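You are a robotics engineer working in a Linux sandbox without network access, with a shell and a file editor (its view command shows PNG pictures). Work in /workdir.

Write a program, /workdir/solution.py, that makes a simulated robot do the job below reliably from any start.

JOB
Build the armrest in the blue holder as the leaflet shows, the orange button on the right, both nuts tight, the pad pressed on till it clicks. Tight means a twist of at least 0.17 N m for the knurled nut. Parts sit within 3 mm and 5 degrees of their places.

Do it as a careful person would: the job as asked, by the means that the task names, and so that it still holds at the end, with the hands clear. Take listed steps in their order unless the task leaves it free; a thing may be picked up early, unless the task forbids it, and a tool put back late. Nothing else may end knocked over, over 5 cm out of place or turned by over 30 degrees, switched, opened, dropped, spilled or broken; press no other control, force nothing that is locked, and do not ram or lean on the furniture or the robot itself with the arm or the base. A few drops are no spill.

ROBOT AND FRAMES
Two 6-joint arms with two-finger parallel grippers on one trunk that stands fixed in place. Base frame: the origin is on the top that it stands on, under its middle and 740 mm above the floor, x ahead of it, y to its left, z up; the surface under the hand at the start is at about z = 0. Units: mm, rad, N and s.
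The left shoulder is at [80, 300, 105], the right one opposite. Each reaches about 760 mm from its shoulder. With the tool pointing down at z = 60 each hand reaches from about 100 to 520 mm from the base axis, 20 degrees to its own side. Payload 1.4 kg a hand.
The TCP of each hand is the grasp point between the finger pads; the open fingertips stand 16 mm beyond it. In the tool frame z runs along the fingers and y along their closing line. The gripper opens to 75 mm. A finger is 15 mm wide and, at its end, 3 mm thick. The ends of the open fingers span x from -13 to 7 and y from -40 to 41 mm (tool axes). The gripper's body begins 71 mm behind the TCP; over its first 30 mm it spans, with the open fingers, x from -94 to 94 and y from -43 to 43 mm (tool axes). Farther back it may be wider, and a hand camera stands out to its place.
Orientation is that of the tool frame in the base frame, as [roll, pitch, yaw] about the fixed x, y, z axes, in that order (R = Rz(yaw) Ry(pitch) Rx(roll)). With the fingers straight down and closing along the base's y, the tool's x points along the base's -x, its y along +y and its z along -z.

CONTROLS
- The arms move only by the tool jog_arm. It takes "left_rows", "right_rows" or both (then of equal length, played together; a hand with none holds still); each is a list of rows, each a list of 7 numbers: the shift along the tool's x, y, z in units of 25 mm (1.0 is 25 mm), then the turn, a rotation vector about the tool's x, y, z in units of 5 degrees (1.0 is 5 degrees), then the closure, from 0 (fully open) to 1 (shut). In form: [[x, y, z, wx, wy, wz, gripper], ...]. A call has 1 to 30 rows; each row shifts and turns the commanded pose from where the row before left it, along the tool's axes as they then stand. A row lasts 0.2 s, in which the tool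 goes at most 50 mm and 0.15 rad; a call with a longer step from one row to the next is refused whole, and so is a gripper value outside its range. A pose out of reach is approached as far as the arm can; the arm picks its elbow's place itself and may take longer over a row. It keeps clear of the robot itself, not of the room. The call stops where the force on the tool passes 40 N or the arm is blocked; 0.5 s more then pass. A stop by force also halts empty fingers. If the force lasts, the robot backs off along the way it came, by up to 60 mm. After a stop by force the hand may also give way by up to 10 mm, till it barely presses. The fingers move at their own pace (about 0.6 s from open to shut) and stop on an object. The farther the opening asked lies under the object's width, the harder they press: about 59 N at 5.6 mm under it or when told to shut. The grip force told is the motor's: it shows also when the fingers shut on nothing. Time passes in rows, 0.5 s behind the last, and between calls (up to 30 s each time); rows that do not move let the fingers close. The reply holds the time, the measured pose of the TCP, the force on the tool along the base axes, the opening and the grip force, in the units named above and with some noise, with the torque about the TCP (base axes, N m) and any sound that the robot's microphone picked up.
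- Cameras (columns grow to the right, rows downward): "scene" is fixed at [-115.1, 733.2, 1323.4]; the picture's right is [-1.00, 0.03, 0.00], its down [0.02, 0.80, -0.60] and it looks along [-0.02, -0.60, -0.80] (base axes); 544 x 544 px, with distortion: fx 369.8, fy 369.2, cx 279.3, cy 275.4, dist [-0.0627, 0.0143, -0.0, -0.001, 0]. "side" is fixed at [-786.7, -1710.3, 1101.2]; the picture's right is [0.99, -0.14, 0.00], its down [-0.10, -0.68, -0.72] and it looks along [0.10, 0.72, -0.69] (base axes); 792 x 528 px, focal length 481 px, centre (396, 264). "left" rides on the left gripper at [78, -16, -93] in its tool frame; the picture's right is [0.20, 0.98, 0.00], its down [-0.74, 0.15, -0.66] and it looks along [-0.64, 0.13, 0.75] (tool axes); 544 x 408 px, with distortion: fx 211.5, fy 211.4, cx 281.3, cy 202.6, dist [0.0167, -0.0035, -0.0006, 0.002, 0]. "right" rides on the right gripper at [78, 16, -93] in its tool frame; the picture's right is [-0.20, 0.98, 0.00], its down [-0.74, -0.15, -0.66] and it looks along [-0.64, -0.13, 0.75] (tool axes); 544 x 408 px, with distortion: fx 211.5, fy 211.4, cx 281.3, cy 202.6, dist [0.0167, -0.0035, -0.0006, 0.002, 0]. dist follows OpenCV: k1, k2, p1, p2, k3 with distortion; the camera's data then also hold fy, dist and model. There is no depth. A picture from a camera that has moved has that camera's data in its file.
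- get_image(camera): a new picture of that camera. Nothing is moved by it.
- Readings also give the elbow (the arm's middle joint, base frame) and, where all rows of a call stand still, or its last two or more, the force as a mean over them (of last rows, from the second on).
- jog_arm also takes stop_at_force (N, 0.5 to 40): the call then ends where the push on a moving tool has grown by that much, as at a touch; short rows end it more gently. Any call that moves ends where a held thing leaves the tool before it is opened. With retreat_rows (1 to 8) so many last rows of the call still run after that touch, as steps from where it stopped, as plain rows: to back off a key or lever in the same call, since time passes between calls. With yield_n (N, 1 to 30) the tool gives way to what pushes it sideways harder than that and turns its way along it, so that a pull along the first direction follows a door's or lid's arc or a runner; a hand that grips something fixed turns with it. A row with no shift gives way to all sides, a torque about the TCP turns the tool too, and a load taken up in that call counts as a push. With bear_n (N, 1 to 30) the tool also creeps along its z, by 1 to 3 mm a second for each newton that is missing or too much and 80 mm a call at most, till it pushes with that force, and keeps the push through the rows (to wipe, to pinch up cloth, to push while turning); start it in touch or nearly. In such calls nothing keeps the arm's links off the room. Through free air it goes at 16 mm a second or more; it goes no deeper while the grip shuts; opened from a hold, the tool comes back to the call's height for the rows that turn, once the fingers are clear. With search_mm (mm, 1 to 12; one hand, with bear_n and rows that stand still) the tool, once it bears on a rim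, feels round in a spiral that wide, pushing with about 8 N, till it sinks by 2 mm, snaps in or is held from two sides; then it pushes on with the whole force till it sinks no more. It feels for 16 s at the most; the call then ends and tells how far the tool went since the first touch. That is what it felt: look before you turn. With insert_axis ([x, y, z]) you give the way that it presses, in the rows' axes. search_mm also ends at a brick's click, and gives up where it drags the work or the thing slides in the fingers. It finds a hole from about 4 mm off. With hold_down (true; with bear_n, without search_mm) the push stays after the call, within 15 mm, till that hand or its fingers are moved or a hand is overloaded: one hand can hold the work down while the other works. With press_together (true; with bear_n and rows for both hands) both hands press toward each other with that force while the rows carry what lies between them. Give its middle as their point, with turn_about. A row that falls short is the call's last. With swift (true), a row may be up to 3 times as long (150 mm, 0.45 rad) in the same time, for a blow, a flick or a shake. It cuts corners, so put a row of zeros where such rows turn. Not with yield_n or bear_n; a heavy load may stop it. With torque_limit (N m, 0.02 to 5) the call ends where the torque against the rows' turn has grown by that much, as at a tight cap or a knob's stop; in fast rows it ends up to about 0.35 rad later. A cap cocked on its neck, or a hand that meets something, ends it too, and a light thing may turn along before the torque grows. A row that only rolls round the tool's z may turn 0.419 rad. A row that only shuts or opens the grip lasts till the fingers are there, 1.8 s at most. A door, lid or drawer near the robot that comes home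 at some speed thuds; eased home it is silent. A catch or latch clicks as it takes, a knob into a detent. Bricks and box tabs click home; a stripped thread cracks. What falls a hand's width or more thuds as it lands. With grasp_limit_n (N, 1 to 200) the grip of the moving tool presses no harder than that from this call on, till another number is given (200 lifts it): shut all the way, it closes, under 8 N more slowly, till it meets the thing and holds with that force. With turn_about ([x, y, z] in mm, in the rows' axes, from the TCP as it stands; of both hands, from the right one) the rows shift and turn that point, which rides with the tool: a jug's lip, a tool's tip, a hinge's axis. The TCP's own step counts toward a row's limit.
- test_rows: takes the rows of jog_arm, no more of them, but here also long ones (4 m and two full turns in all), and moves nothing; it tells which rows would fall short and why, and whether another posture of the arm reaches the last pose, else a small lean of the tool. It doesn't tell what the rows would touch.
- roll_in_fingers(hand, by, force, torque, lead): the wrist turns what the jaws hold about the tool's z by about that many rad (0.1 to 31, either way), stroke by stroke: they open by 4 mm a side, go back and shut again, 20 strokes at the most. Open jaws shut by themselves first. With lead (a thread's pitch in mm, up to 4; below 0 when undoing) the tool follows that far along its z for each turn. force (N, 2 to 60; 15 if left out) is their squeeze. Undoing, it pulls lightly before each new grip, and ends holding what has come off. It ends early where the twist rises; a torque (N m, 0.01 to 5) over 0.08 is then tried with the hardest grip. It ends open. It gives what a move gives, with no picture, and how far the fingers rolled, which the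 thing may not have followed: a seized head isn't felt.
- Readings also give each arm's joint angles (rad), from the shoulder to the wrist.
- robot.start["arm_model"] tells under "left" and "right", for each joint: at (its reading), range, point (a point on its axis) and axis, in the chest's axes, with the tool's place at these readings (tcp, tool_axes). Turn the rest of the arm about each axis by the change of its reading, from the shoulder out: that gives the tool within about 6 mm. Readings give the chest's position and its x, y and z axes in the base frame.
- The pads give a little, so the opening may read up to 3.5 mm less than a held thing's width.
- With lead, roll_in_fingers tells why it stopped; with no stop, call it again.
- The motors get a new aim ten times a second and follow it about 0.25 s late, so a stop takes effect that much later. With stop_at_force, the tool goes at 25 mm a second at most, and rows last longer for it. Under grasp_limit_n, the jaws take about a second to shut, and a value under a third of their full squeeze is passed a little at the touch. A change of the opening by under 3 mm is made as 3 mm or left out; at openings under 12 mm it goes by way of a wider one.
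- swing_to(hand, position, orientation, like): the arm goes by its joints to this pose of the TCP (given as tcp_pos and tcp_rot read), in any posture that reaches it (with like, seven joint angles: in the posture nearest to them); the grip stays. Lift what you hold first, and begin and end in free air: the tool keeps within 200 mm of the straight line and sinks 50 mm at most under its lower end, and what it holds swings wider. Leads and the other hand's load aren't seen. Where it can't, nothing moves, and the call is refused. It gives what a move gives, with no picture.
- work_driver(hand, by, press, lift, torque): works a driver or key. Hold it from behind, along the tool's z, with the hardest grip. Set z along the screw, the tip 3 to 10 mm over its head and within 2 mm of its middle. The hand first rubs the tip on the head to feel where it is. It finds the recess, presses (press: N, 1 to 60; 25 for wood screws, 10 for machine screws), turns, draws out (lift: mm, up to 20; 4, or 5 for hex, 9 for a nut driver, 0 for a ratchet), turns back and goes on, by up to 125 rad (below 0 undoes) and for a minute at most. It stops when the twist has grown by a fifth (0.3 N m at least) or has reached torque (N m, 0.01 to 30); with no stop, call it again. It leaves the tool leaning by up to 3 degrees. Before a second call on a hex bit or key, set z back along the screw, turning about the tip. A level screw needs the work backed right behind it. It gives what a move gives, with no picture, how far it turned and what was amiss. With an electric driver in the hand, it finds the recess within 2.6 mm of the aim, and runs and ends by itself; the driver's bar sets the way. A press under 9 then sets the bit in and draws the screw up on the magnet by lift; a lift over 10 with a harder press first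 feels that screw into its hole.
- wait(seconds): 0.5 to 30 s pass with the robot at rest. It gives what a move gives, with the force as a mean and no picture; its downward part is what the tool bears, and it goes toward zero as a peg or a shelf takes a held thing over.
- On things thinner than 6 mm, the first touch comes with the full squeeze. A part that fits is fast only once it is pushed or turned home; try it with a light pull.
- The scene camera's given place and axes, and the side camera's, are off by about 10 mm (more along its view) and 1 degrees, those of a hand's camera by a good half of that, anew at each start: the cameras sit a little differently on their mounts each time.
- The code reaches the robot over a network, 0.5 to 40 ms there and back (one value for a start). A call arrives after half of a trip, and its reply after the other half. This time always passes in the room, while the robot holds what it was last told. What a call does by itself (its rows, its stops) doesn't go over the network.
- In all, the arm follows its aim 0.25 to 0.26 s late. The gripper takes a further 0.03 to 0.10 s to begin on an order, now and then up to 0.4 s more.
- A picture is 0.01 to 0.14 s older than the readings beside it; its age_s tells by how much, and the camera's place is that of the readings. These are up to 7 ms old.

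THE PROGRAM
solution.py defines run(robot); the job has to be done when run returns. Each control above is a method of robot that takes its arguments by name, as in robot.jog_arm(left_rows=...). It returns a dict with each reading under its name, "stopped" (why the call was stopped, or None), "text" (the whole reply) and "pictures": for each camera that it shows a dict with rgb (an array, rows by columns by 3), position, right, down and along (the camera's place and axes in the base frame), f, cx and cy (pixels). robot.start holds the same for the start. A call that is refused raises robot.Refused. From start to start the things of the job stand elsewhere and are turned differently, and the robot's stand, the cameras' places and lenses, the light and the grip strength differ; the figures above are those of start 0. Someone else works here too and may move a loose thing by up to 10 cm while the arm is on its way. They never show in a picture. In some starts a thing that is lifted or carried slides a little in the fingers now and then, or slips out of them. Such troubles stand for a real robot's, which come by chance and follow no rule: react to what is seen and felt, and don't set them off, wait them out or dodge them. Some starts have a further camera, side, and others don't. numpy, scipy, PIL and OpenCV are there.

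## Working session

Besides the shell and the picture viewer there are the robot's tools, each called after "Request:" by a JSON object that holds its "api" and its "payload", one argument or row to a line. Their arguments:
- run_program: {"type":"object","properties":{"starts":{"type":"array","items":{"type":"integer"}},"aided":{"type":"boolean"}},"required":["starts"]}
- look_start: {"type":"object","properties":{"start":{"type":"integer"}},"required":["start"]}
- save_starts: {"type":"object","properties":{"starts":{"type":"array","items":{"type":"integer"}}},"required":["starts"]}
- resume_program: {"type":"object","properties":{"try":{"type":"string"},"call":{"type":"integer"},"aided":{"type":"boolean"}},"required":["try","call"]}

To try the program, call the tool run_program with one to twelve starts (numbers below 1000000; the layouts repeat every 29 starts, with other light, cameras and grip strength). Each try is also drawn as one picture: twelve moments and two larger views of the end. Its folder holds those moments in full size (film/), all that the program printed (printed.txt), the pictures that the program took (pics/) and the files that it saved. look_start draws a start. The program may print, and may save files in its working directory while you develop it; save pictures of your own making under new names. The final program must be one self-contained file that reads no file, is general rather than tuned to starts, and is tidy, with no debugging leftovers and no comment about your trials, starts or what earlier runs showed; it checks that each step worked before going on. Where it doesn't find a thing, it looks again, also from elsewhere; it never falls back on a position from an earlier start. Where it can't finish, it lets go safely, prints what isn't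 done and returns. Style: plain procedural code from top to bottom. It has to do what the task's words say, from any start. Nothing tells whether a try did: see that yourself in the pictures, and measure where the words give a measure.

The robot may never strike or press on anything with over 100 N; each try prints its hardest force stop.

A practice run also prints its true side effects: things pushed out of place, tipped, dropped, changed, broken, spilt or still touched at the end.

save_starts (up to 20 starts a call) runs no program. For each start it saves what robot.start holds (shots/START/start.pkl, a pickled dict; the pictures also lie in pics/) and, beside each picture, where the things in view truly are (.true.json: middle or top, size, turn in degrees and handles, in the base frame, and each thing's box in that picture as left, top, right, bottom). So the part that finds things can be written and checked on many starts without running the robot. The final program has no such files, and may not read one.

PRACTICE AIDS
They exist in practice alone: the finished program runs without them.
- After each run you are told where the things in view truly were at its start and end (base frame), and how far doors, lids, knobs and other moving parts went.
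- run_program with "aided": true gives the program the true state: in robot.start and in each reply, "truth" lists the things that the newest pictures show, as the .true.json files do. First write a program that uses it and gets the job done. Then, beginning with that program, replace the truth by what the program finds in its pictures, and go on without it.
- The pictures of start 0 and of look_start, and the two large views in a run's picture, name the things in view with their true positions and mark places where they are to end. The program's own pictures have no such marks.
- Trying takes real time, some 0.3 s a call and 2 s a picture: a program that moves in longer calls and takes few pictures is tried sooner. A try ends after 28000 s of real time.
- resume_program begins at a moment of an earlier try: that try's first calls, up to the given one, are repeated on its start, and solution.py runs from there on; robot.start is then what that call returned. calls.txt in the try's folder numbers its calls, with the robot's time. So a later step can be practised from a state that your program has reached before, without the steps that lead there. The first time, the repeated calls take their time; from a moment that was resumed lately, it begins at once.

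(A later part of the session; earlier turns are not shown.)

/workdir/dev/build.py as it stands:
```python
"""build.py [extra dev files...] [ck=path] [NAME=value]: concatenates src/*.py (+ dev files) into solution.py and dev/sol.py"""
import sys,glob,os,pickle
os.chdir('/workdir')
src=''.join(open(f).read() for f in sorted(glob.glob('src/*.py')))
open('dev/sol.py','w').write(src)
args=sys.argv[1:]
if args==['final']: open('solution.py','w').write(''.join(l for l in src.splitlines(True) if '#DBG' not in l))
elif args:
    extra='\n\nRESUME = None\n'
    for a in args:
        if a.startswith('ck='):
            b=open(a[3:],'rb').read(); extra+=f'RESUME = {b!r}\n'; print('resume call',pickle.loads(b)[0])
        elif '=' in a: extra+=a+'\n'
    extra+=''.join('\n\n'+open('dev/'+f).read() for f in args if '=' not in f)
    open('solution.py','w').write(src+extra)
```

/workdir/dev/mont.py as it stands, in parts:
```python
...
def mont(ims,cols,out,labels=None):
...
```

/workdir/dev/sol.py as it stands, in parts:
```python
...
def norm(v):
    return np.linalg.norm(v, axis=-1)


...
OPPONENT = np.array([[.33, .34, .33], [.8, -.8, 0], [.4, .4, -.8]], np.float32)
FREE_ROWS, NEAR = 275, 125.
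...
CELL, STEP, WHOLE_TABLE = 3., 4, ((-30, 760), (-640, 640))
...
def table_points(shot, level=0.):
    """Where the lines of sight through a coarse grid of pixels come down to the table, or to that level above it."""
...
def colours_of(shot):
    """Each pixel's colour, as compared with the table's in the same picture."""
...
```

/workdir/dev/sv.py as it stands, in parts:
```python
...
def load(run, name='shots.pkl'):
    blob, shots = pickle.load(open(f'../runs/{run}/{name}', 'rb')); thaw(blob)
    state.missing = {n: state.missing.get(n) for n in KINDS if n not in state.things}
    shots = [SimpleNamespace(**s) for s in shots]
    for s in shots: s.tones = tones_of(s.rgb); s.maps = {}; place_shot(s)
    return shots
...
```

```bash
cd /workdir; cat src/c_parts.py; cat src/b_shapes.py; cat dev/feas.py; cat dev/sv.py
```

```text
# ---------------------------------------------------------------- the things on the table

def site(point, axis, width, bite, dislike=0.):
    """A place to grip: the fingers close along that axis, and the point lies bite mm beyond the TCP."""
    return SimpleNamespace(point=np.array(point, float), axis=axis, width=width, bite=bite, dislike=dislike)


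STUD_X, BUTTON_X, HEAD_TOP, STUD_TOP = 75., 47., 101., 135.
ROUND = 24
SHAPES = {
    "holder": shape(block((-26.5, 134), 95, (0, 11.7)), bevelled((-20, -4), (-41, 41), (11.7, 42), 2),
                    *[bevelled((-4, 30), y, (11.7, 42), 2) for y in ((25.7, 41), (-41, -25.7))],
                    *[peg(x, 0, (11.7, 7.8), (23.3, 7.8), (26, 4.4)) for x in (60, 100)],
                    *[block((43, 66.5), y, (0, 7.8)) for y in ((47.5, 70), (-70, -47.5))],
                    *[peg(55.5, y, (7.8, 10), (10, 10)) for y in (59, -59)], spins=1, deck=11.7),
    "bracket": shape(block((3, 120), 50, (0, 6)), block(6, 50, (0, 48)),
                     np.vstack([block(6, 40, (48, 163)), oblong(2.5, 36.5, 165)]),
                     rims=[(circle(x, 0, 6, 9.5), UP) for x in (60, 100)],
                     spins=1, mass=.55, shiny=True, centre=(28, 0, 44), tilts=[(0, 90), (0, -90), (1, -90)],
                     sites=[*[site((0, 0, z), 0, 6, 2) for z in (75, 110, 145)],
                            *[site((0, 0, z), 1, 40, 6) for z in (75, 110, 145)],
                            *[site((x, 0, 3), 2, 6, 2) for x in (40, 80)],
                            site((0, 0, 30), 1, 50, 6), site((35, 0, 4), 1, 50, 12, 5)]),
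    "sleeve": shape(rounded(54, 24, 40, 2), spacing=4, spins=2, mass=.04, tilts=[(0, 90), (1, 90)],
                    rims=[(oblong(40.7, 6.6, z), side * UP) for z, side in ((40, 1), (0, -1))],
                    sites=[site((x, 0, 22), 1, 24, 5) for x in (-10, 0, 10)] + [site((0, 0, 22), 0, 54, 8, .3)]),
    "column": shape(tube(56.1, 26.1, 95, 1.8), block(176, 40, (95, HEAD_TOP)),
                    *[peg(x, 0, (HEAD_TOP, 13.8), (121, 13.8)) for x in (STUD_X, -STUD_X)],
                    *[peg(x, 0, (121, 5.5), (133.7, 5.5), (STUD_TOP, 4)) for x in (STUD_X, -STUD_X)],
                    rims=[(circle(BUTTON_X, 0, z, 21.3), side * UP) for z, side in ((HEAD_TOP, 1), (95, -1))],
                    spins=1, mass=.15, centre=(0, 0, 65), tilts=[(0, 85.7), (0, -85.7)],
                    sites=[site((x, 0, 98), 1, 40, 3, .3) for x in (0, -25, 25, -55, 55)]
                    + [site((0, 0, z), *across) for z in (45, 65) for across in ((1, 26, 4), (0, 56, 7))]),
    "button": shape(peg(0, 0, (0, 14), (2.8, 20), (22, 20)), peg(0, 0, (22, 28), (30, 28)),
                    peg(0, 0, (30, 6), (35.3, 6), (37.2, 3.8)), spacing=3, spins=ROUND, mass=.015,
                    tilts=[(0, 78.5), (0, 162)],
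                    sites=[site((0, 0, 27), 1, 28, 11)]),
    "spring": shape(peg(0, 0, (0, 10.8), (11.5, 10.8)), spacing=1.5, spins=ROUND, mass=.002, coiled=True,
                    tilts=[(0, 90)],
                    sites=[site((0, 0, 8.5), 1, 10.8, 12.5),
                           site((0, 0, 5.75), 2, 11.5, 14, 4), site((0, 0, 5.75), 2, 11.5, 17, 8)]),
    "cover": shape(block(183, 47, (0, 26)), rims=[(circle(x, 0, 26, 7.6), UP) for x in (STUD_X, -STUD_X)],
                   spins=2, mass=.06, tilts=[(0, 90)],
                   sites=[site((x, 0, 15), 1, 47, 6) for x in (0, -30, 30, -60, 60)]),
    "nut": shape(peg(0, 0, (.1, 22.5), (10.9, 22.5)), spacing=3, spins=ROUND, mass=.02,
                 tilts=[(0, 90)], leans=[(0, 36)],
                 rims=[(circle(0, 0, z, 6.5), side * UP) for z, side in ((11, 1), (0, -1))],
                 sites=[site((0, 0, 7.5), 1, 21.8, 11.5), site((0, 0, 9), 1, 21.8, 12.5, 4)]),
    "pad": shape(rounded(215, 58, 31, 4.7), spins=2, mass=.1, tilts=[(0, 90)],
                 sites=[site((x, 0, 17), 1, 58, 6) for x in (0, -35, 35, -70, 70)]),
    "stand": shape(block(120, 70, (0, 11.7)), block(38.5, 5, (11.7, 31)), spins=2, deck=11.7),
    "board": shape(block(210, 50, (0, 8)), spins=2, deck=8.),
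    "leaflet": shape(np.vstack([block((-96, 96), 420, (0, 4)), oblong((57, 61), 420, 258)]), spacing=10, spins=1),
    "wall": shape(block((0, 50), 3000, (0, 900)), spacing=500),
}
FLAT_TOPS = {"bracket": 6., "column": HEAD_TOP, "button": 30., "cover": 26.}
KINDS = {name: name.split()[-1] for name in ("leaflet", "holder", "pad", "column", "cover", "button", "sleeve",
                                             "board", "stand", "bracket", "first nut", "second nut", "spring")}

# Brightness, redness and yellowness against the table's, as logarithms, and how much each of them varies.
COLOURS = {
    "table": ((-.05, 0, 0), (.2, .017, .03)),
    "holder": ((-.35, -.3, -.45), (.35, .06, .08)),
    "bracket": ((.16, -.095, -.175), (.45, .028, .048)),
    "sleeve": ((.1, -.072, -.108), (.4, .027, .045)),
    "column": ((-.97, -.085, -.175), (.3, .045, .075)),
    "button": ((-.35, .32, .47), (.45, .09, .17)),
    "spring": ((0, -.08, -.15), (.35, .03, .055)),
    "cover": ((-.05, -.124, -.245), (.28, .02, .035)),
    "nut": ((-.42, .1, .56), (.4, .05, .18)),
    "pad": ((-.84, -.11, -.22), (.28, .03, .045)),
    "stand": ((-.05, .052, .14), (.24, .02, .042)),
    "board": ((.1, .035, .106), (.2, .018, .042)),
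}


# ---------------------------------------------------------------- shapes

def block(x, y, z):
    """Corners of a box; a single number stands for a width that is centred on zero."""
    spans = [(-s / 2, s / 2) if np.isscalar(s) else s for s in (x, y, z)]
    return np.array(list(itertools.product(*spans)), float)


def circle(x, y, z, diameter, sides=20):
    a = np.arange(sides) * 2 * np.pi / sides
    return np.c_[x + diameter / 2 * np.cos(a), y + diameter / 2 * np.sin(a), z + 0 * a]


def peg(x, y, *levels):
    """Corners of an upright round piece, given as (height, diameter) levels."""
    return np.vstack([circle(x, y, z, diameter) for z, diameter in levels])


def oblong(x, y, z):
    return block(x, y, (z, z))[[0, 4, 6, 2]]


def rounded(x, y, z, radius):
    """Corners of a box from height zero to z whose edges are all rounded."""
    a, b = (angles.ravel() for angles in np.meshgrid(*[np.arange(4) * np.pi / 6] * 2))
    bulge = np.unique(np.c_[np.cos(a) * np.cos(b), np.cos(a) * np.sin(b), np.sin(a)].round(6), axis=0)
    return np.vstack([corner + np.sign(corner) * (bulge - 1) * radius for corner in block(x, y, z)]) + UP * z / 2


def tube(x, y, z, radius):
    """Corners of a box from height zero to z whose upright edges are rounded."""
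    corners = rounded(x, y, z, radius)
    corners = corners[abs(abs(corners[:, 2] - z / 2) - z / 2 + radius) < .01]
    return np.c_[corners[:, :2], np.where(corners[:, 2] > z / 2, z, 0)]


def bevelled(x, y, z, bevel):
    """Corners of a box whose top edges are cut off."""
    inset = np.array([bevel, -bevel])
    return np.vstack([block(x, y, (z[0], z[1] - bevel)), oblong(x + inset, y + inset, z[1])])


def facets(corners):
    """The planes of a convex piece and its edges, each with the normals of the faces on both sides."""
    hull = ConvexHull(corners)
    edges = []
    for i, (triangle, neighbours) in enumerate(zip(hull.simplices, hull.neighbors)):
        for k, j in enumerate(neighbours):
            if i < j and hull.equations[i, :3] @ hull.equations[j, :3] < .999:
                edges.append((*corners[np.delete(triangle, k)], hull.equations[i, :3], hull.equations[j, :3]))
    return np.unique(hull.equations.round(4), axis=0), edges


def depth(pieces, points):
    """How far the points lie outside the nearest convex piece (below zero: inside)."""
    return np.min([(points @ planes[:, :-1].T + planes[:, -1]).max(-1) for planes in pieces], 0)


def shape(*pieces, rims=(), spacing=5., edges_above=-np.inf, tilts=(), leans=(), centre=None, coiled=False,
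          shiny=False, deck=0., **traits):
    """A solid of convex pieces, with points along its edges and along the rims of its holes."""
    solids, edges = zip(*map(facets, pieces))
    edges = sum(edges, [])
    for rim, side in rims:
        edges += [(a, b, side, side) for a, b in zip(rim, np.roll(rim, 1, 0))]
    rows = []
    for a, b, n1, n2 in edges:
        count = max(1, round(norm(b - a) / spacing))
        rows += [(a + (b - a) * (i + .5) / count, unit(b - a), n1, n2, np.full(3, norm(b - a) / count))
                 for i in range(count)]
    at, along, n1, n2, length = np.array(rows).transpose(1, 0, 2)
    on_rim = (n1 == n2).all(1)
    angles = (np.arange(8)[:, None, None] + .5) * np.pi / 4
    buried = (depth(solids, at + .4 * (np.cos(angles) * n1 + np.sin(angles) * np.cross(along, n1))) < 0).sum(0)
    sharp = on_rim | ((n1 * n2).sum(1) < .82)
    keep = (on_rim | np.where(sharp, (buried != 4) & (buried < 8), buried <= 4)) & (at[:, 2] > edges_above)
    corners = np.vstack(pieces)
    middle = (corners.min(0) + corners.max(0)) / 2
    outline = np.vstack([corners, at[keep]])
    outline = outline[np.unique((outline / 12).round(), axis=0, return_index=True)[1]]
    rests = [turn(axis, angle * DEG) for axis, angle in [(0, 0), *tilts, *leans]]
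    rests = [frame(-np.r_[(R @ middle)[:2], (corners @ R[2]).min()], R) for R in rests]
    return SimpleNamespace(
        pieces=solids, corners=corners, outline=outline, middle=middle, reach=norm(corners - middle).max(),
        centre=middle if centre is None else np.array(centre, float), coiled=coiled, shiny=shiny, deck=deck,
        rests=rests[:1 + len(tilts)], leans=rests[1 + len(tilts):], at=at[keep], along=along[keep], n1=n1[keep],
        n2=n2[keep], sharp=sharp[keep] & (not coiled), length=length[keep, 0], on_rim=on_rim[keep], **traits)
from sv import *
import resource
def load_state(run):
    for f in ('found.pkl','ck_survey.pkl'):
        p=f'../runs/{run}/{f}'
        if os.path.exists(p):
            b=open(p,'rb').read()
            thaw(b if f[0]=='c' else pickle.loads(b)[0]); break
    state.missing={}; state.fitted=[]; state.stopovers={}
    for a in state.arms.values(): a.q=PARKED
    state.table = ConvexHull(np.vstack([carry(t.pose, t.shape.corners) for t in standing(state.things["wall"]) + FOOT_PLATES])[:, :2]).equations
if __name__=='__main__':
  for run in sys.argv[1:]:
    load_state(run); out=[]; T0=time.process_time()
    for name,step in STEPS.items():
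        txt=name[:3]+':'
        if name not in state.things: out.append(txt+'-'); continue
        for k in range(6):
            ob=in_the_way(name); n=ob or name; st=STEPS[n]
            try: m=plan_move(state.things[n],*approach_of(n),scene_at(n) if ob else [])
            except Trouble as e: txt+='NONE('+str(e)[:7]+')'; break
            txt+=(f'[{ob}]' if ob else '')+f"{m.hand[0]}{m.cost:.0f}"
            if m.goal is None: txt+=f"w{m.width:.0f}x{carry(m.hold,(0,0,6))[0]:.0f}l{np.degrees(np.arccos(-m.hold[2,2])):.0f}"; break
            state.things[n].pose=m.goal; txt+='>'
        state.things[name].pose=seat_of(name); state.fitted.append(name)
        if 'nut' in name:
            try: p=plan_strokes(state.things[name]); txt+=f'/{p.hand[0]}{p.sweep/DEG:.0f}'
            except Trouble: txt+='/NONE'
        out.append(txt)
    print(int(run.split('start')[1])%29,state.things['holder'].pose[:2,3].round(),' '.join(out),f'{time.process_time()-T0:.0f}s',resource.getrusage(resource.RUSAGE_SELF).ru_maxrss//1024,flush=True)
import sys, glob, os
exec(open('sol.py').read()); exec(open('lib.py').read()); exec(open('spy.py').read())
from mont import mont
def load(run, name='shots.pkl'):
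    blob, shots = pickle.load(open(f'../runs/{run}/{name}', 'rb')); thaw(blob)
    state.missing = {n: state.missing.get(n) for n in KINDS if n not in state.things}
    shots = [SimpleNamespace(**s) for s in shots]
    for s in shots: s.tones = tones_of(s.rgb); s.maps = {}; place_shot(s)
    return shots
if __name__ == '__main__':
    shots = load(sys.argv[1])
    mont([s.rgb[:300, :, ::-1][::-1, ::-1] for s in shots[int(sys.argv[2])::2]][:12], 3, '../view/a.png', list(range(int(sys.argv[2]), 26, 2)))
def aligned(run):
    if os.path.exists(f'../runs/{run}/aligned.pkl'): return load(run, 'aligned.pkl')
    shots = load(run); ties = common_features(shots)
    fit(shots, [], [], reaches=(30, 30, 20, 20, 14, 10, 7, 5, 3, 2, 2), ties=ties)
    pickle.dump((freeze(), [{k: v for k, v in vars(s).items() if k not in ('tones', 'maps')} for s in shots]), open(f'../runs/{run}/aligned.pkl', 'wb'))
    return shots
```

```bash
cd /workdir; cp solution.py final_054.py; cp -r src src_bak_054; python dev/build.py lib.py spy.py x_job.py UNTIL='"bracket"'; tail -60 runs/054_start198/calls.txt | cut -c1-150 | head -5; wc -l runs/054_start198/calls.txt
```

```text
1171 2836.5 s get_image
1172 2839.8 s jog_arm
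1173 2840.0 s get_image
1174 2849.9 s jog_arm
1175 2857.2 s jog_arm
1230 runs/054_start198/calls.txt
```

Request:
{"api": "run_program", "payload": {
  "starts": [192,194,198]
}}

```text
start 192: the program ran to its end; ended at 161 s after 77 calls; force stops 0; side effects: none; picture: runs/055_start192/film.png
truly, at the start (base frame, mm): arm bracket middle [155.0, 9.0, 83.0], turned 75.0 degrees; guide sleeve middle [224.0, 145.0, 20.0], turned 80.0 degrees; arm column middle [339.0, -64.0, 18.0], turned 171.0 degrees; height button middle [267.0, -291.0, 19.0], turned -102.0 degrees; button spring middle [395.0, -286.0, 6.0], turned 131.0 degrees; head cover middle [331.0, -413.0, 13.0], turned -90.0 degrees; knurled nut middle [172.0, -405.0, 6.0], turned -48.0 degrees; knurled nut middle [250.0, -557.0, 6.0], turned -102.0 degrees; arm pad middle [440.0, -477.0, 16.0], turned -97.0 degrees; fittings board middle [256.0, -430.0, 6.0], turned -90.0 degrees; column stand middle [362.0, 79.0, 16.0], turned -118.0 degrees; leaflet middle [607.0, -512.0, 133.0], turned -92.0 degrees
truly, at the end (base frame, mm): arm bracket middle [155.0, 9.0, 83.0], turned 75.0 degrees; guide sleeve middle [224.0, 145.0, 20.0], turned 80.0 degrees; arm column middle [339.0, -64.0, 18.0], turned 171.0 degrees; height button middle [267.0, -291.0, 19.0], turned -102.0 degrees; button spring middle [395.0, -286.0, 6.0], turned 131.0 degrees; head cover middle [331.0, -413.0, 13.0], turned -90.0 degrees; knurled nut middle [172.0, -405.0, 6.0], turned -48.0 degrees; knurled nut middle [250.0, -557.0, 6.0], turned -102.0 degrees; arm pad middle [440.0, -477.0, 16.0], turned -97.0 degrees; fittings board middle [256.0, -430.0, 6.0], turned -90.0 degrees; column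 stand middle [362.0, 79.0, 16.0], turned -118.0 degrees; leaflet middle [607.0, -512.0, 133.0], turned -92.0 degrees

done 0 calls 77 cpu 81 MB 469

start 194: the program ran to its end; ended at 345 s after 136 calls; force stops 0; side effects: none; picture: runs/055_start194/film.png
truly, at the start (base frame, mm): arm bracket middle [457.0, 163.0, 83.0], turned -155.0 degrees; guide sleeve middle [137.0, 8.0, 20.0], turned -164.0 degrees; arm column middle [203.0, 183.0, 68.0], turned -94.0 degrees; height button middle [282.0, -8.0, 19.0], turned 45.0 degrees; head cover middle [339.0, -161.0, 13.0], turned -87.0 degrees; knurled nut middle [115.0, -47.0, 6.0], turned -22.0 degrees; knurled nut middle [256.0, -181.0, 14.0], turned -1.0 degrees; arm pad middle [423.0, -161.0, 16.0], turned -94.0 degrees; column stand middle [366.0, 400.0, 16.0], turned -90.0 degrees; fittings board middle [264.0, -154.0, 6.0], turned -87.0 degrees; leaflet middle [589.0, -146.0, 133.0], turned -89.0 degrees
truly, at the end (base frame, mm): arm bracket middle [457.0, 163.0, 83.0], turned -155.0 degrees; guide sleeve middle [137.0, 8.0, 20.0], turned -164.0 degrees; arm column middle [203.0, 183.0, 68.0], turned -94.0 degrees; height button middle [282.0, -8.0, 19.0], turned 45.0 degrees; head cover middle [339.0, -161.0, 13.0], turned -87.0 degrees; knurled nut middle [115.0, -47.0, 6.0], turned -22.0 degrees; knurled nut middle [256.0, -181.0, 14.0], turned -1.0 degrees; arm pad middle [423.0, -161.0, 16.0], turned -94.0 degrees; fittings board middle [264.0, -154.0, 6.0], turned -87.0 degrees; column stand middle [366.0, 400.0, 16.0], turned -90.0 degrees; leaflet middle [589.0, -146.0, 133.0], turned -89.0 degrees

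done 0 calls 136 cpu 408 MB 872

start 198: the program ran to its end; ended at 167 s after 77 calls; force stops 0; side effects: none; picture: runs/055_start198/film.png
truly, at the start (base frame, mm): arm bracket middle [223.0, -28.0, 83.0], turned 125.0 degrees; guide sleeve middle [34.0, -144.0, 20.0], turned -25.0 degrees; arm column middle [171.0, 126.0, 68.0], turned 37.0 degrees; height button middle [350.0, -258.0, 13.0], turned -51.0 degrees; button spring middle [366.0, -192.0, 6.0], turned 49.0 degrees; head cover middle [337.0, 79.0, 13.0], turned 172.0 degrees; knurled nut middle [433.0, -217.0, 6.0], turned -4.0 degrees; knurled nut middle [543.0, -387.0, 6.0], turned -97.0 degrees; arm pad middle [539.0, -214.0, 16.0], turned -49.0 degrees; fittings board middle [345.0, -350.0, 6.0], turned -55.0 degrees; leaflet middle [698.0, -138.0, 133.0], turned -43.0 degrees; column stand middle [48.0, 123.0, 16.0], turned -57.0 degrees
truly, at the end (base frame, mm): arm bracket middle [223.0, -28.0, 83.0], turned 125.0 degrees; guide sleeve middle [34.0, -144.0, 20.0], turned -25.0 degrees; arm column middle [171.0, 126.0, 68.0], turned 37.0 degrees; height button middle [350.0, -258.0, 13.0], turned -51.0 degrees; button spring middle [366.0, -192.0, 6.0], turned 49.0 degrees; head cover middle [337.0, 79.0, 13.0], turned 172.0 degrees; knurled nut middle [433.0, -217.0, 6.0], turned -4.0 degrees; knurled nut middle [543.0, -387.0, 6.0], turned -97.0 degrees; arm pad middle [539.0, -214.0, 16.0], turned -49.0 degrees; fittings board middle [345.0, -350.0, 6.0], turned -55.0 degrees; column stand middle [48.0, 123.0, 16.0], turned -57.0 degrees; leaflet middle [698.0, -138.0, 133.0], turned -43.0 degrees

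done 0 calls 77 cpu 81 MB 471
```

```bash
cd /workdir; cat runs/055_start194/log.txt | cut -c1-260; ls runs/055_start194; cat runs/055_start192/log.txt | cut -c1-260
```

```text
lea 0.63; hol 0.74; col 0.76; sta 0.69; bra 0.75; but 0.71; sle 0.86; fir 0.79; MISSING ['pad', 'cover', 'board', 'second nut', 'spring']
  pad        144 
  cover      158 
  board      171  | [353 356  15] y-90 t0 c0.38 s0.27 m0.10 | [354 356  13] y-90 t0 c0.35 s0.17 m0.06 | [353 448  13] y90 t0 c0.42 s0.19 m0.02
  pad        183 
  cover      191  | [ 342 -159   13] y-86 t0 c0.20 s0.81 m0.16
  board      205  | [352 356  13] y91 t0 c0.35 s0.19 m0.06 | [354 403  14] y90 t0 c0.35 s0.15 m0.05 | [399 437  15] y-179 t0 c0.27 s0.12 m0.03
  second nut 221  | [ 345 -484   -4] y78 t4L c0.34 s0.16 m0.05 | [ 540 -363   11] y-4 t90 c0.33 s0.17 m0.05 | [ 135 -488   -6] y76 t4L c0.31 s0.15 m0.05
  spring     233  | [ -1 -79  -4] y-116 t1L c0.38 s0.21 m0.08 | [334  41  15] y-109 t90 c0.29 s0.32 m0.08 | [332  42   6] y70 t0L c0.33 s0.76 m0.07
lea 0.65; hol 0.74; col 0.75; sta 0.68; bra 0.77; but 0.73; sle 0.85; fir 0.80; cov 0.84; MISSING ['pad', 'board', 'second nut', 'spring']
  pad        253  | [ 427 -158   15] y-93 t0 c0.31 s0.91 m0.29
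  board      273  | [374 358  14] y91 t0 c0.37 s0.16 m0.06 | [374 449  13] y-90 t0 c0.36 s0.13 m0.05 | [374 448  12] y90 t0 c0.37 s0.17 m0.02
  board      295  | [355 357  14] y90 t0 c0.35 s0.14 m0.05 | [355 357  11] y91 t0 c0.42 s0.17 m0.02 | [354 448  12] y-90 t0 c0.43 s0.14 m0.02
  second nut 314  | [ 117 -489   -6] y-30 t2L c0.30 s0.16 m0.05 | [ 119 -489   -7] y24 t1L c0.32 s0.15 m0.05 | [  70 -489   -5] y25 t2L c0.30 s0.16 m0.05
  spring     327  | [333  42   5] y-164 t0L c0.37 s0.72 m0.08 | [333  42   5] y-86 t1L c0.36 s0.72 m0.08 | [ -5 -82   6] y137 t90 c0.30 s0.12 m0.03
lea 0.65; hol 0.75; col 0.76; sta 0.68; bra 0.77; but 0.74; sle 0.84; fir 0.79; cov 0.85; pad 0.90; MISSING ['board', 'second nut', 'spring']
  board      375  | [354 450  14] y90 t0 c0.38 s0.20 m0.08 | [354 357  11] y91 t0 c0.41 s0.20 m0.03 | [355 357  11] y91 t0 c0.44 s0.16 m0.02
  second nut 395  | [ 480 -117    5] y-97 t0 c0.28 s0.35 m0.10 | [ 469 -111   11] y87 t90 c0.29 s0.31 m0.08 | [  73 -488   -5] y111 t1L c0.29 s0.15 m0.05
  spring     408  | [333  42  18] y-141 t0 c0.29 s0.28 m0.08 | [336  43  18] y-60 t90 c0.25 s0.21 m0.05 | [333  42   4] y98 t0L c0.26 s0.38 m0.03
== checkpoint survey call 136 t 345.1 cpu 408
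calls.txt
ck_survey.pkl
film
film.png
find_117_boa.pkl
find_117_pad.pkl
find_117_sec.pkl
find_117_spr.pkl
find_136_boa.pkl
find_136_sec.pkl
find_136_spr.pkl
find_90_boa.pkl
find_90_cov.pkl
find_90_pad.pkl
find_90_sec.pkl
find_90_spr.pkl
lags.pkl
log.pkl
log.txt
pics
printed.txt
shots.pkl
solution.py
lea 0.31; hol 0.77; pad 0.92; col 0.76 t86; cov 0.86; boa 0.83; sta 0.71; bra 0.81; but 0.78; sle 0.79; fir 0.85; sec 0.87; spr 0.64; MISSING []
== checkpoint survey call 77 t 161.0 cpu 81
```

```bash
cd /workdir; cat dev/lib.py; cat dev/mont.py; cat dev/pv.py
```

```text
import pickle, time
LOG = []
ERR0 = {'left': np.r_[np.array([1.67, .39, -.05, -2.55, .54, -.88]) * DEG, USUAL_ERRORS[6:18], -4.37, -.46, -6.56, np.array([.07, -.15, .22]) * DEG, -3.42, -.78, 2.03, -.06 * DEG, -.78 * DEG, 0],
        'right': np.r_[np.array([-2.04, .04, .25, 2.27, -2.17, -.28]) * DEG, USUAL_ERRORS[6:18], -3.95, -2.48, 2.3, np.array([-.2, -.41, -.03]) * DEG, 1.92, -1.98, -2.8, -.12 * DEG, -.59 * DEG, 0]}
TRUE0 = inverse(frame((.3, -1.63, 0), turn(2, 1.406 * DEG)))
NAMES = {'arm bracket': 'bracket', 'guide sleeve': 'sleeve', 'arm column': 'column', 'height button': 'button', 'button spring': 'spring', 'head cover': 'cover',
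         'knurled nut': 'nut', 'arm pad': 'pad', 'column stand': 'stand', 'fittings board': 'board', 'leaflet': 'leaflet'}
np.set_printoptions(precision=2, suppress=True, linewidth=170)
def truth_things(truth):
    out = {}
    if isinstance(truth, dict): truth = truth['things']
    for t in truth:
        k = NAMES[t['name']]; sh = SHAPES[k]
        R = turn(2, (t['yaw'] + (90 if k == 'bracket' else 0)) * DEG)
        name = k if k != 'nut' or 'nut' not in out else 'nut2'
        out[name] = SimpleNamespace(name=name, shape=sh, pose=frame(np.array(t['centre']) - R @ sh.middle, R), hand=None)
    return out
def dump(): pickle.dump(LOG, open('log.pkl', 'wb'))
def load_shots(L):
    """shots from a log of pictures with readings"""
    out = []; rb = state.robot
    for x in L:
        if x['kind'] != 'pic': continue
        note(x['rd'])
        for h in HANDS: state.arms[h].way = x['way'][h]
        state.robot = SimpleNamespace(get_image=lambda camera: {'pictures': {camera: x['pic']}})
        out.append(take(x['c'])); out[-1].what = x.get('what')
    state.robot = rb
    return out
def draw(shot, things, s=2, others=None, crop=None):
    im = cv2.resize((255 * (shot.rgb[:FREE_ROWS + 10, :, ::-1] / 255.) ** .8).astype(np.uint8), None, fx=s, fy=s, interpolation=cv2.INTER_CUBIC)
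    for t in things:
        idx, o = visible_edges(shot, t)
        if not len(idx): continue
        m = match_edges(shot, t, idx, 2)
        for p, off, bel in zip(m.pixels, m.offset, m.belief):
            col = (0, 255, 0) if abs(off) < .7 and bel > .4 else (255, 120, 0) if bel <= .4 else (0, 0, 255)
            cv2.circle(im, tuple(((p + .5) * s * 16 - 8).round().astype(int)), 14, col, -1, cv2.LINE_AA, 4)
    if crop is not None:
        c = (project(shot, crop[0][None])[0][0] + .5) * s
        im = cv2.getRectSubPix(im, (int(crop[1] * s), int(crop[2] * s)), tuple(c.round()))
    return im[::-1, ::-1].copy()

def report(name, found):
    txt = ''
    for x in found[:3]:
        txt += f" | {carry(x.pose, x.shape.middle).round().astype(int)} y{heading(x.pose)/DEG:.0f} t{np.arccos(min(x.pose[2,2],1))/DEG:.0f}{'L' * (x.spread is LOOSE)} c{x.colour:.2f} s{x.support:.2f} m{x.merit:.2f}"
    print(f'  {name:10s} {time.process_time():.0f}', txt)
import sys,cv2,numpy as np
def mont(ims,cols,out,labels=None):
    h=max(i.shape[0] for i in ims); w=max(i.shape[1] for i in ims)
    rows=(len(ims)+cols-1)//cols
    M=np.zeros((rows*h,cols*w,3),np.uint8)
    for k,i in enumerate(ims):
        if i.ndim==2: i=cv2.cvtColor(i,cv2.COLOR_GRAY2BGR)
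        r,c=divmod(k,cols); M[r*h:r*h+i.shape[0],c*w:c*w+i.shape[1]]=i
        if labels: cv2.putText(M,str(labels[k]),(c*w+3,r*h+14),0,0.5,(0,255,255),1)
    cv2.imwrite(out,M)
if __name__=='__main__':
    out=sys.argv[1]; cols=int(sys.argv[2]); sc=float(sys.argv[3])
    ims=[cv2.resize(cv2.imread(f),None,fx=sc,fy=sc,interpolation=cv2.INTER_CUBIC if sc>1 else cv2.INTER_AREA) for f in sys.argv[4:]]
    mont(ims,cols,out,[f.split('/')[-1][:-4] for f in sys.argv[4:]])
"""pv.py run first last step cols scale [x y z half]: montage of a run's pictures, optionally cropped round a point"""
import sys,glob,json,cv2,numpy as np,os
from mont import mont
a=sys.argv; d=glob.glob(f'/workdir/runs/*{a[1]}')[-1]+'/pics/'
fs=sorted(glob.glob(d+'*.png'),key=lambda f:int(os.path.basename(f).split('_')[0]))
fs=[f for f in fs if int(a[2])<=int(os.path.basename(f).split('_')[0])<=int(a[3])][::int(a[4])]
ims=[];lab=[]
for f in fs:
    im=cv2.imread(f); j=json.load(open(f[:-3]+'json')); sc=float(a[6])
    if len(a)>7:
        p=np.array(a[7:10],float)-j['position']; z=p@j['along']; c=(j['cx']+j['f']*(p@j['right'])/z,j['cy']+j['f']*(p@j['down'])/z); h=float(a[10])
        if z<20 or not(0<c[0]<544 and 0<c[1]<300): continue
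        w=int(max(12,2*h*j['f']/z)); im=cv2.resize(cv2.getRectSubPix(im,(w,w),c),(int(sc),int(sc)),interpolation=cv2.INTER_CUBIC)
    else: im=cv2.resize(im[:300],None,fx=sc,fy=sc,interpolation=cv2.INTER_AREA)
    ims.append((255*(im[::-1,::-1]/255.)**.8).astype(np.uint8)); lab.append(os.path.basename(f)[:-4])
mont(ims,int(a[5]),'/workdir/view/a.png',lab); print(len(ims))
```

```bash
cd /workdir/dev; export OPENBLAS_NUM_THREADS=1; cat > t_tab.py <<'E'
from sv import *
shots=load(sys.argv[1])
for i,s in enumerate(shots):
    raw=np.log(cv2.GaussianBlur(s.rgb[:FREE_ROWS].astype(np.float32),(0,0),.6)+12)@OPPONENT.T
    t=(raw-colours_of(s))[0,0]
    pts=table_points(s); near=raw[::STEP,::STEP][norm(pts[...,:2]-(300,0))<400]
    print(i,s.hand,t.round(3).tolist(),np.median(near,0).round(3).tolist() if len(near) else None,len(near))
mont([s.rgb[:300,:,::-1][::-1,::-1] for s in shots[0:26:2]][:12],3,'../view/a.png',list(range(0,26,2)))
E
python t_tab.py 055_start194 | sed 's/0000*[0-9]*//g; s/9999*[0-9]*//g' | head -30
```

```text
0 left [4.831, 0.118, 0.231] [4.797, 0.120, 0.233] 894
1 left [4.73, 0.120, 0.229] [4.761, 0.115, 0.217] 4197
2 left [4.749, 0.119, 0.226] [4.728, 0.10, 0.206] 4048
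3 left [4.73, 0.115, 0.216] [4.76, 0.087, 0.160] 5375
4 left [4.855, 0.108, 0.208] [4.835, 0.090, 0.17] 6807
5 left [4.784, 0.115, 0.224] [4.801, 0.10, 0.215] 6844
6 left [4.942, 0.104, 0.202] [4.952, 0.096, 0.181] 5721
7 left [4.705, 0.122, 0.231] [4.592, 0.107, 0.207] 4251
8 left [4.801, 0.115, 0.21] [4.821, 0.1, 0.193] 5
9 left [4.801, 0.114, 0.217] [4.831, 0.101, 0.194] 5357
10 left [4.775, 0.115, 0.222] [4.725, 0.097, 0.186] 5967
11 left [4.854, 0.112, 0.216] [4.793, 0.090, 0.173] 5836
12 left [4.662, 0.118, 0.225] [4.762, 0.116, 0.228] 1577
13 right [5.210, 0.104, 0.1] [4.967, 0.233, 0.356] 448
14 right [5.284, 0.131, 0.175] [5.013, 0.211, 0.312] 4909
15 right [5.177, 0.131, 0.172] [4.981, 0.222, 0.331] 5228
16 right [5.03, 0.131, 0.166] [4.964, 0.210, 0.312] 6998
17 right [5.03, 0.134, 0.174] [4.934, 0.20, 0.300] 5927
18 right [4.994, 0.130, 0.165] [4.850, 0.209, 0.303] 5547
19 right [4.986, 0.135, 0.181] [4.806, 0.187, 0.252] 3464
20 right [4.625, 0.145, 0.173] [4.881, 0.221, 0.33] 5983
21 right [5.085, 0.114, 0.130] [4.893, 0.228, 0.344] 4317
22 right [5.151, 0.133, 0.175] [4.90, 0.208, 0.301] 5933
23 right [5.125, 0.130, 0.172] [4.971, 0.209, 0.303] 3277
24 right [5.109, 0.133, 0.173] [4.859, 0.209, 0.301] 6585
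25 right [4.953, 0.107, 0.105] [4.691, 0.229, 0.345] 832
26 left [4.80, 0.115, 0.221] None 0
27 left [4.764, 0.115, 0.222] [4.717, 0.116, 0.224] 3042
28 left [4.822, 0.111, 0.210] [4.863, 0.103, 0.193] 4104
29 left [4.771, 0.122, 0.23] [4.721, 0.104, 0.195] 7358
```

View /workdir/view/a.png

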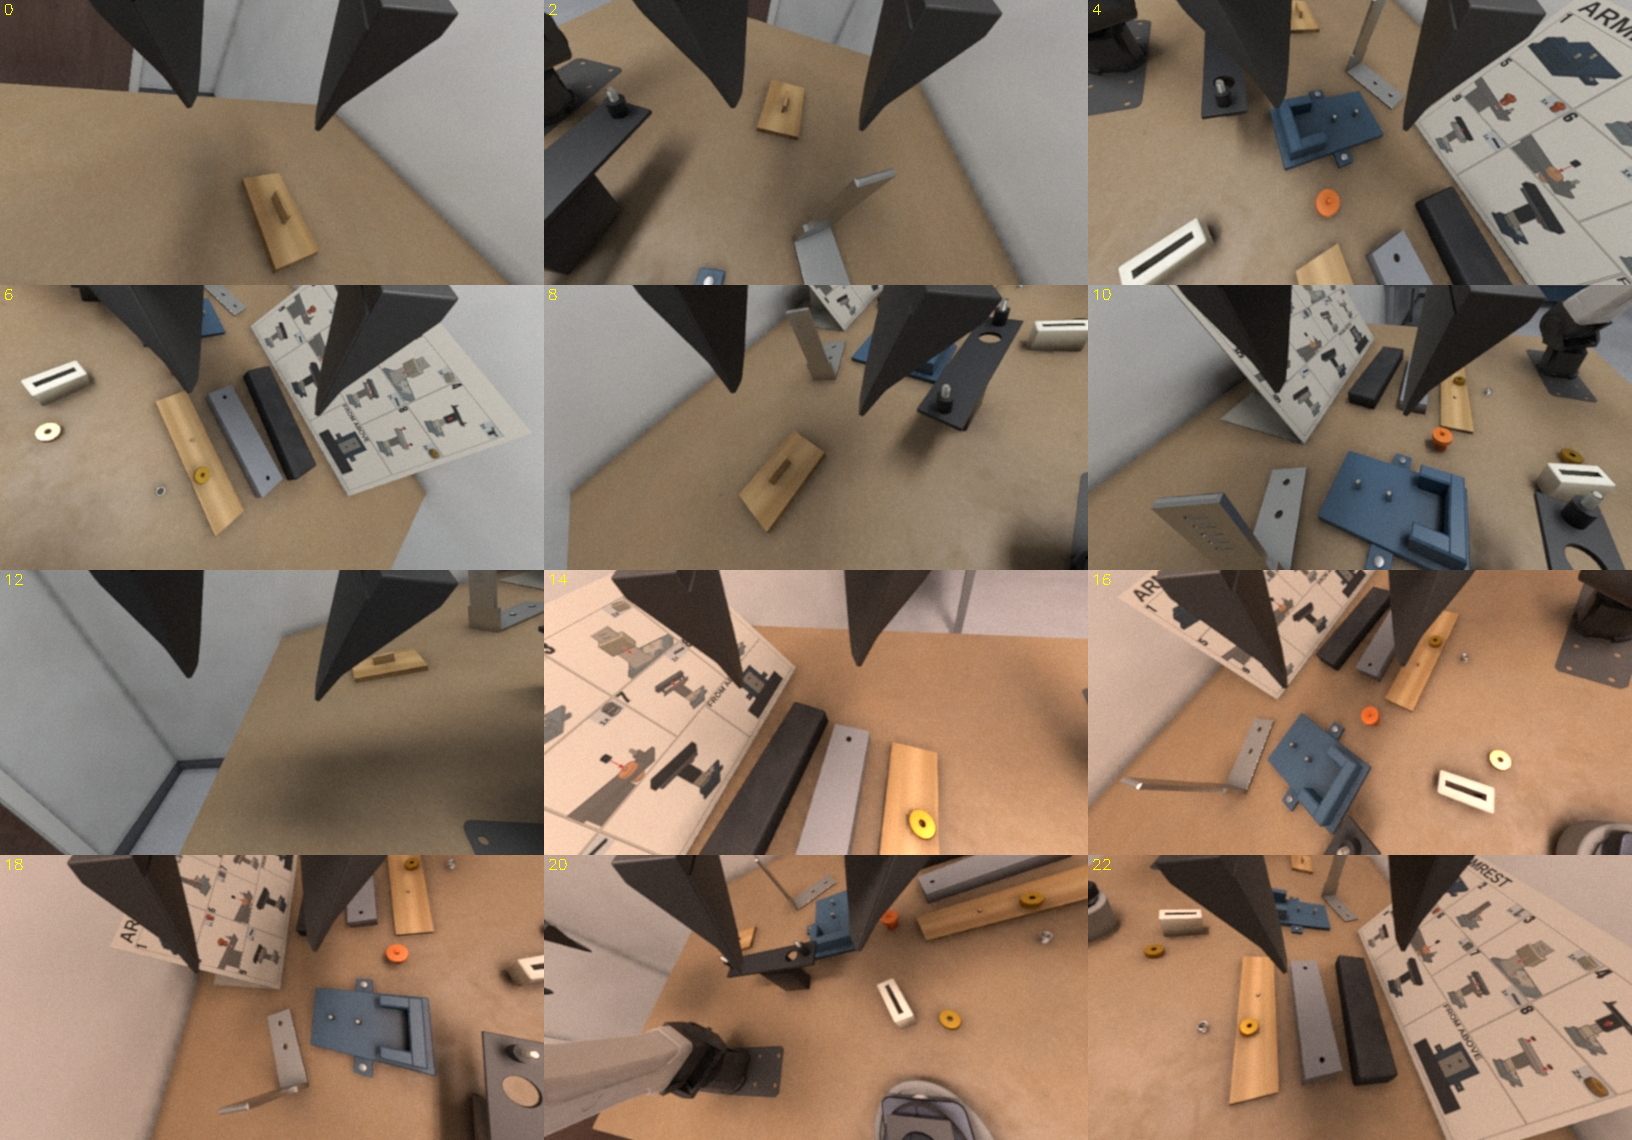

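```bash
cd /workdir; cat dev/ed.py; sed -n 1,140p src/d_arm.py
```

```text
import os; os.chdir('/workdir')
def sub(f,a,b,n=1):
    f='src/'+f.removesuffix('.py')+'.py' if '/' not in f else f
    s=open(f).read(); assert s.count(a)>=1,(f,a); open(f,'w').write(s.replace(a,b) if n==0 else s.replace(a,b,n))
def swap(f,start,end,new):
    f='src/'+f.removesuffix('.py')+'.py' if '/' not in f else f
    s=open(f).read(); a=s.index(start); b=s.index(end,a+1) if end else len(s); open(f,'w').write(s[:a]+new+s[b:])


# ---------------------------------------------------------------- the robot's own body

FULL_OPENING, CAMERA_PLACE = 75., np.array([77.5, 16.05, -93.4])
FINGER_LEVELS = ((15.6, (-6.7, 5), (0, 2.9)), (-11.6, (-30.4, 5.4), (.9, 7.4)), (-38, (-54.6, 5.5), (2.6, 18.3)),
                 (-54, (-92, 6), (3, 26)))
FINGER = [np.vstack([oblong(x, y, z) for z, x, y in pair]) for pair in zip(FINGER_LEVELS, FINGER_LEVELS[1:])]
FINGERS = {side: shape(*[piece * (1, side, 1) for piece in FINGER], spacing=3, edges_above=-34) for side in (1, -1)}
FINGER_BALLS = np.array([(x, thick / 2, z, thick / 2) for z, back, thick in (
    (14.2, -8, 3), (9, -12.5, 4), (2, -18.5, 5.2), (-7, -26.5, 6.8), (-18, -36, 10), (-30, -47, 15), (-43, -68, 21))
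    for x in np.linspace(back + thick / 2, 5.4 - thick / 2, 3 + (z < 0))])
BODY_BALLS = np.array([(x, y, -72, 18) for x in (-80, -57, -33, -10) for y in (-32, -11, 11, 32)]
                      + [(-44, 0, z, 38) for z in (-110, -140, -170)]
                      + [(x, 0, -122 + x / 6, 14) for x in (0, 22, 44, 66)], float)
# Spheres round the links: the joint before, the distances along the link and towards its back, and the radius.
UPPER_ARM_RADIUS = 50.
LINK_BALLS = np.array([(3, 37, 0, 40), (3, 74, 0, 38), (3, 74, 42, 36), (3, 74, 68, 38), (3, 35, 38, 32)]
                      + [(2, 252 - 40 * i, 9.8 * i, 40) for i in range(6)] + [(2, 20, 35, 46)]
                      + [(1, 44 * i, 0, UPPER_ARM_RADIUS) for i in range(1, 7)])
SURE_RADIUS, LOW_THINGS = 230., 16.
BEARINGS = turn(2, np.arange(-60, 61, 10) * DEG)[..., 0].T
PARKED = np.array([-1., -.55, 1.72, 1.35, 1.57, 0.])
WRIST_OFF_AXIS = 65.  # any nearer to the first joint's axis, and the tool's pose no longer tells where the elbow is
MAST = np.vstack([(0, 0, 0, 60), np.linspace((0, 0, 40, 32), (0, 0, 160, 32), 4),
                  np.linspace((-14, 0, 100, 32), (-164, 0, 518, 32), 11),
                  (-162, 0, 580, 45), (-162, 0, 650, 45), (-89, 0, 588, 45)])
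FIXTURES = [np.array([[*FOOT[hand][:2], z, 62] for z in (0, 50, 100)]) for hand in HANDS] + [MAST]
FOOT_PLATES, BARRED_TO_HANDS = (
    [SimpleNamespace(shape=shape(box), pose=frame(FOOT[hand] * (1, 1, 0)), hand=None) for hand in HANDS]
    for box in (block(84, 210, (0, 22)), block(84, 222, (0, 66))))


def hand_balls(hand, opening):
    """Spheres (x, y, z, radius in tool axes) that stand for the gripper and its camera."""
    finger = FINGER_BALLS + (0, opening / 2, 0, 0)
    return np.vstack([finger, finger * (1, -1, 1, 1), BODY_BALLS, (86, 18 * MIRROR[hand], -104, 22)])


def arm_balls(hand, q, opening):
    """Centres and radii of the spheres that stand for a whole arm, for one or many sets of joint angles."""
    points, axes, T = linkage(hand, q)
    balls = hand_balls(hand, opening)
    starts = points[..., LINK_BALLS[:, 0].astype(int), :]
    along = unit(points[..., LINK_BALLS[:, 0].astype(int) + 1, :] - starts)
    links = starts + LINK_BALLS[:, 1:2] * along + LINK_BALLS[:, 2:3] * np.cross(along, axes[..., 1:2, :])
    return np.concatenate([carry(T, balls[:, :3]), links], -2), np.r_[balls[:, 3], LINK_BALLS[:, 3]]


def padded(centres, radii):
    """Fewer and larger spheres for an arm, which the other arm's must not touch."""
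    links = len(radii) - len(LINK_BALLS)
    kept = np.r_[1:links:3, links:len(radii)]
    return centres[..., kept, :], (radii + 12 + np.r_[np.zeros(links), 35 * (LINK_BALLS[:, 0] == 2)])[kept]


def room_to(things, centres, radii, table=0.):
    """The distance of each sphere from the nearest of the things and from a table at that height."""
    room = centres[..., 2] - radii - table
    radii = np.broadcast_to(radii, room.shape)
    for thing in things:
        local = carry(inverse(thing.pose), centres)
        near = norm(local - thing.shape.middle) < thing.shape.reach + radii + 40
        if near.any():
            room[near] = np.minimum(room[near], depth(thing.shape.pieces, local[near]) - radii[near])
    return room


def room_between(centres, radii, balls):
    """The least distance between each set of spheres and some fixed spheres."""
    squares = (centres ** 2).sum(-1)[..., None] - 2 * centres @ balls[:, :3].T + (balls[:, :3] ** 2).sum(-1)
    return (np.sqrt(np.maximum(squares, 0)) - balls[:, 3] - radii[:, None]).min((-1, -2))


def standing(*but):
    """The things that have been found and that no hand holds."""
    return [thing for thing in state.things.values() if thing.hand is None and not any(thing is b for b in but)]


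def robot_room(hand, q, centres, radii, other_q=None):
    """The distance of an arm's spheres from the mast, the arms' feet, its own axis and the other arm."""
    arm, other = state.arms[hand], state.arms[OTHER[hand]]
    balls = np.column_stack(padded(*arm_balls(other.hand, other.q if other_q is None else other_q, other.opening)))
    grip, (points, _, tool) = slice(-len(LINK_BALLS)), linkage(hand, q)
    as_read = carry(linkage(hand, q - arm.errors[OFFSET], as_read=True)[2] @ inverse(tool), centres[..., grip, :])
    return np.min([room_between(centres, radii, MAST), norm(points[..., 4, :2] - FOOT[hand][:2]) - WRIST_OFF_AXIS,
                   room_between(centres, radii + 25, FIXTURES[HANDS.index(other.hand)]),
                   room_between(centres[..., :-13, :], radii[:-13] + 10, FIXTURES[HANDS.index(hand)]),
                   room_between(*padded(centres, radii), balls),
                   room_to(BARRED_TO_HANDS, as_read, radii[grip], -np.inf).min(-1)], 0)


def room_to_unseen(hand, centres, radii):
    """The distance of an arm's spheres from wherever the things that have not been found might stand."""
    height = max([SHAPES[KINDS[name]].corners[:, 2].max() for name in state.missing if name != "leaflet"], default=0)
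    room = (centres[..., 2] - radii - height)[..., radii < UPPER_ARM_RADIUS].min(-1)
    if "leaflet" in state.missing:
        room = np.minimum(room, (state.sure_room - centres @ BEARINGS - radii[:, None]).min((-1, -2)))
    return room


def travel_room(hand, q):
    """The free room round the arm, and round what it holds, at each set of joint angles."""
    arm, other = state.arms[hand], state.arms[OTHER[hand]]
    centres, radii = arm_balls(hand, q, arm.opening)
    others = standing()
    if other.load:
        others.append(SimpleNamespace(shape=other.load.shape, pose=other.pose @ other.load.pose))
    room = np.min([room_to(others, centres, radii, LOW_THINGS).min(-1), robot_room(hand, q, centres, radii),
                   room_to_unseen(hand, centres, radii)], 0)
    if arm.load:
        outline = carry(linkage(hand, q)[2] @ arm.load.pose, arm.load.shape.outline)
        balls = np.vstack(FIXTURES + [np.column_stack(arm_balls(other.hand, other.q, other.opening))[1::2]])
        room = np.min([room, room_to(others, outline, 0.).min(-1),
                       room_between(outline, np.full(outline.shape[-2], 5.), balls)], 0)
    return room


# ---------------------------------------------------------------- calibration model

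GEAR_PLAY = np.array([.0028, .001, .0012, .0012, .0016, .0012])


def true_angles(hand, motors, way, burden):
    """Where the links are when the motors read so and last went that way."""
    errors = state.arms[hand].errors
    return motors + errors[OFFSET] + errors[SAG] * own_weight(hand, motors, burden) + errors[SLACK] * way


def motor_angles(hand, q, way=0.):
    motors = q - state.arms[hand].errors[OFFSET]
    return motors + q - true_angles(hand, motors, way, state.arms[hand].burden)


def joint_margin(hand, q):
    """How far the motors stay from their limits (below zero: out of reach)."""
    motors = q - state.arms[hand].errors[OFFSET]
    return np.minimum(motors - LOWEST, HIGHEST - motors).min(-1)
```

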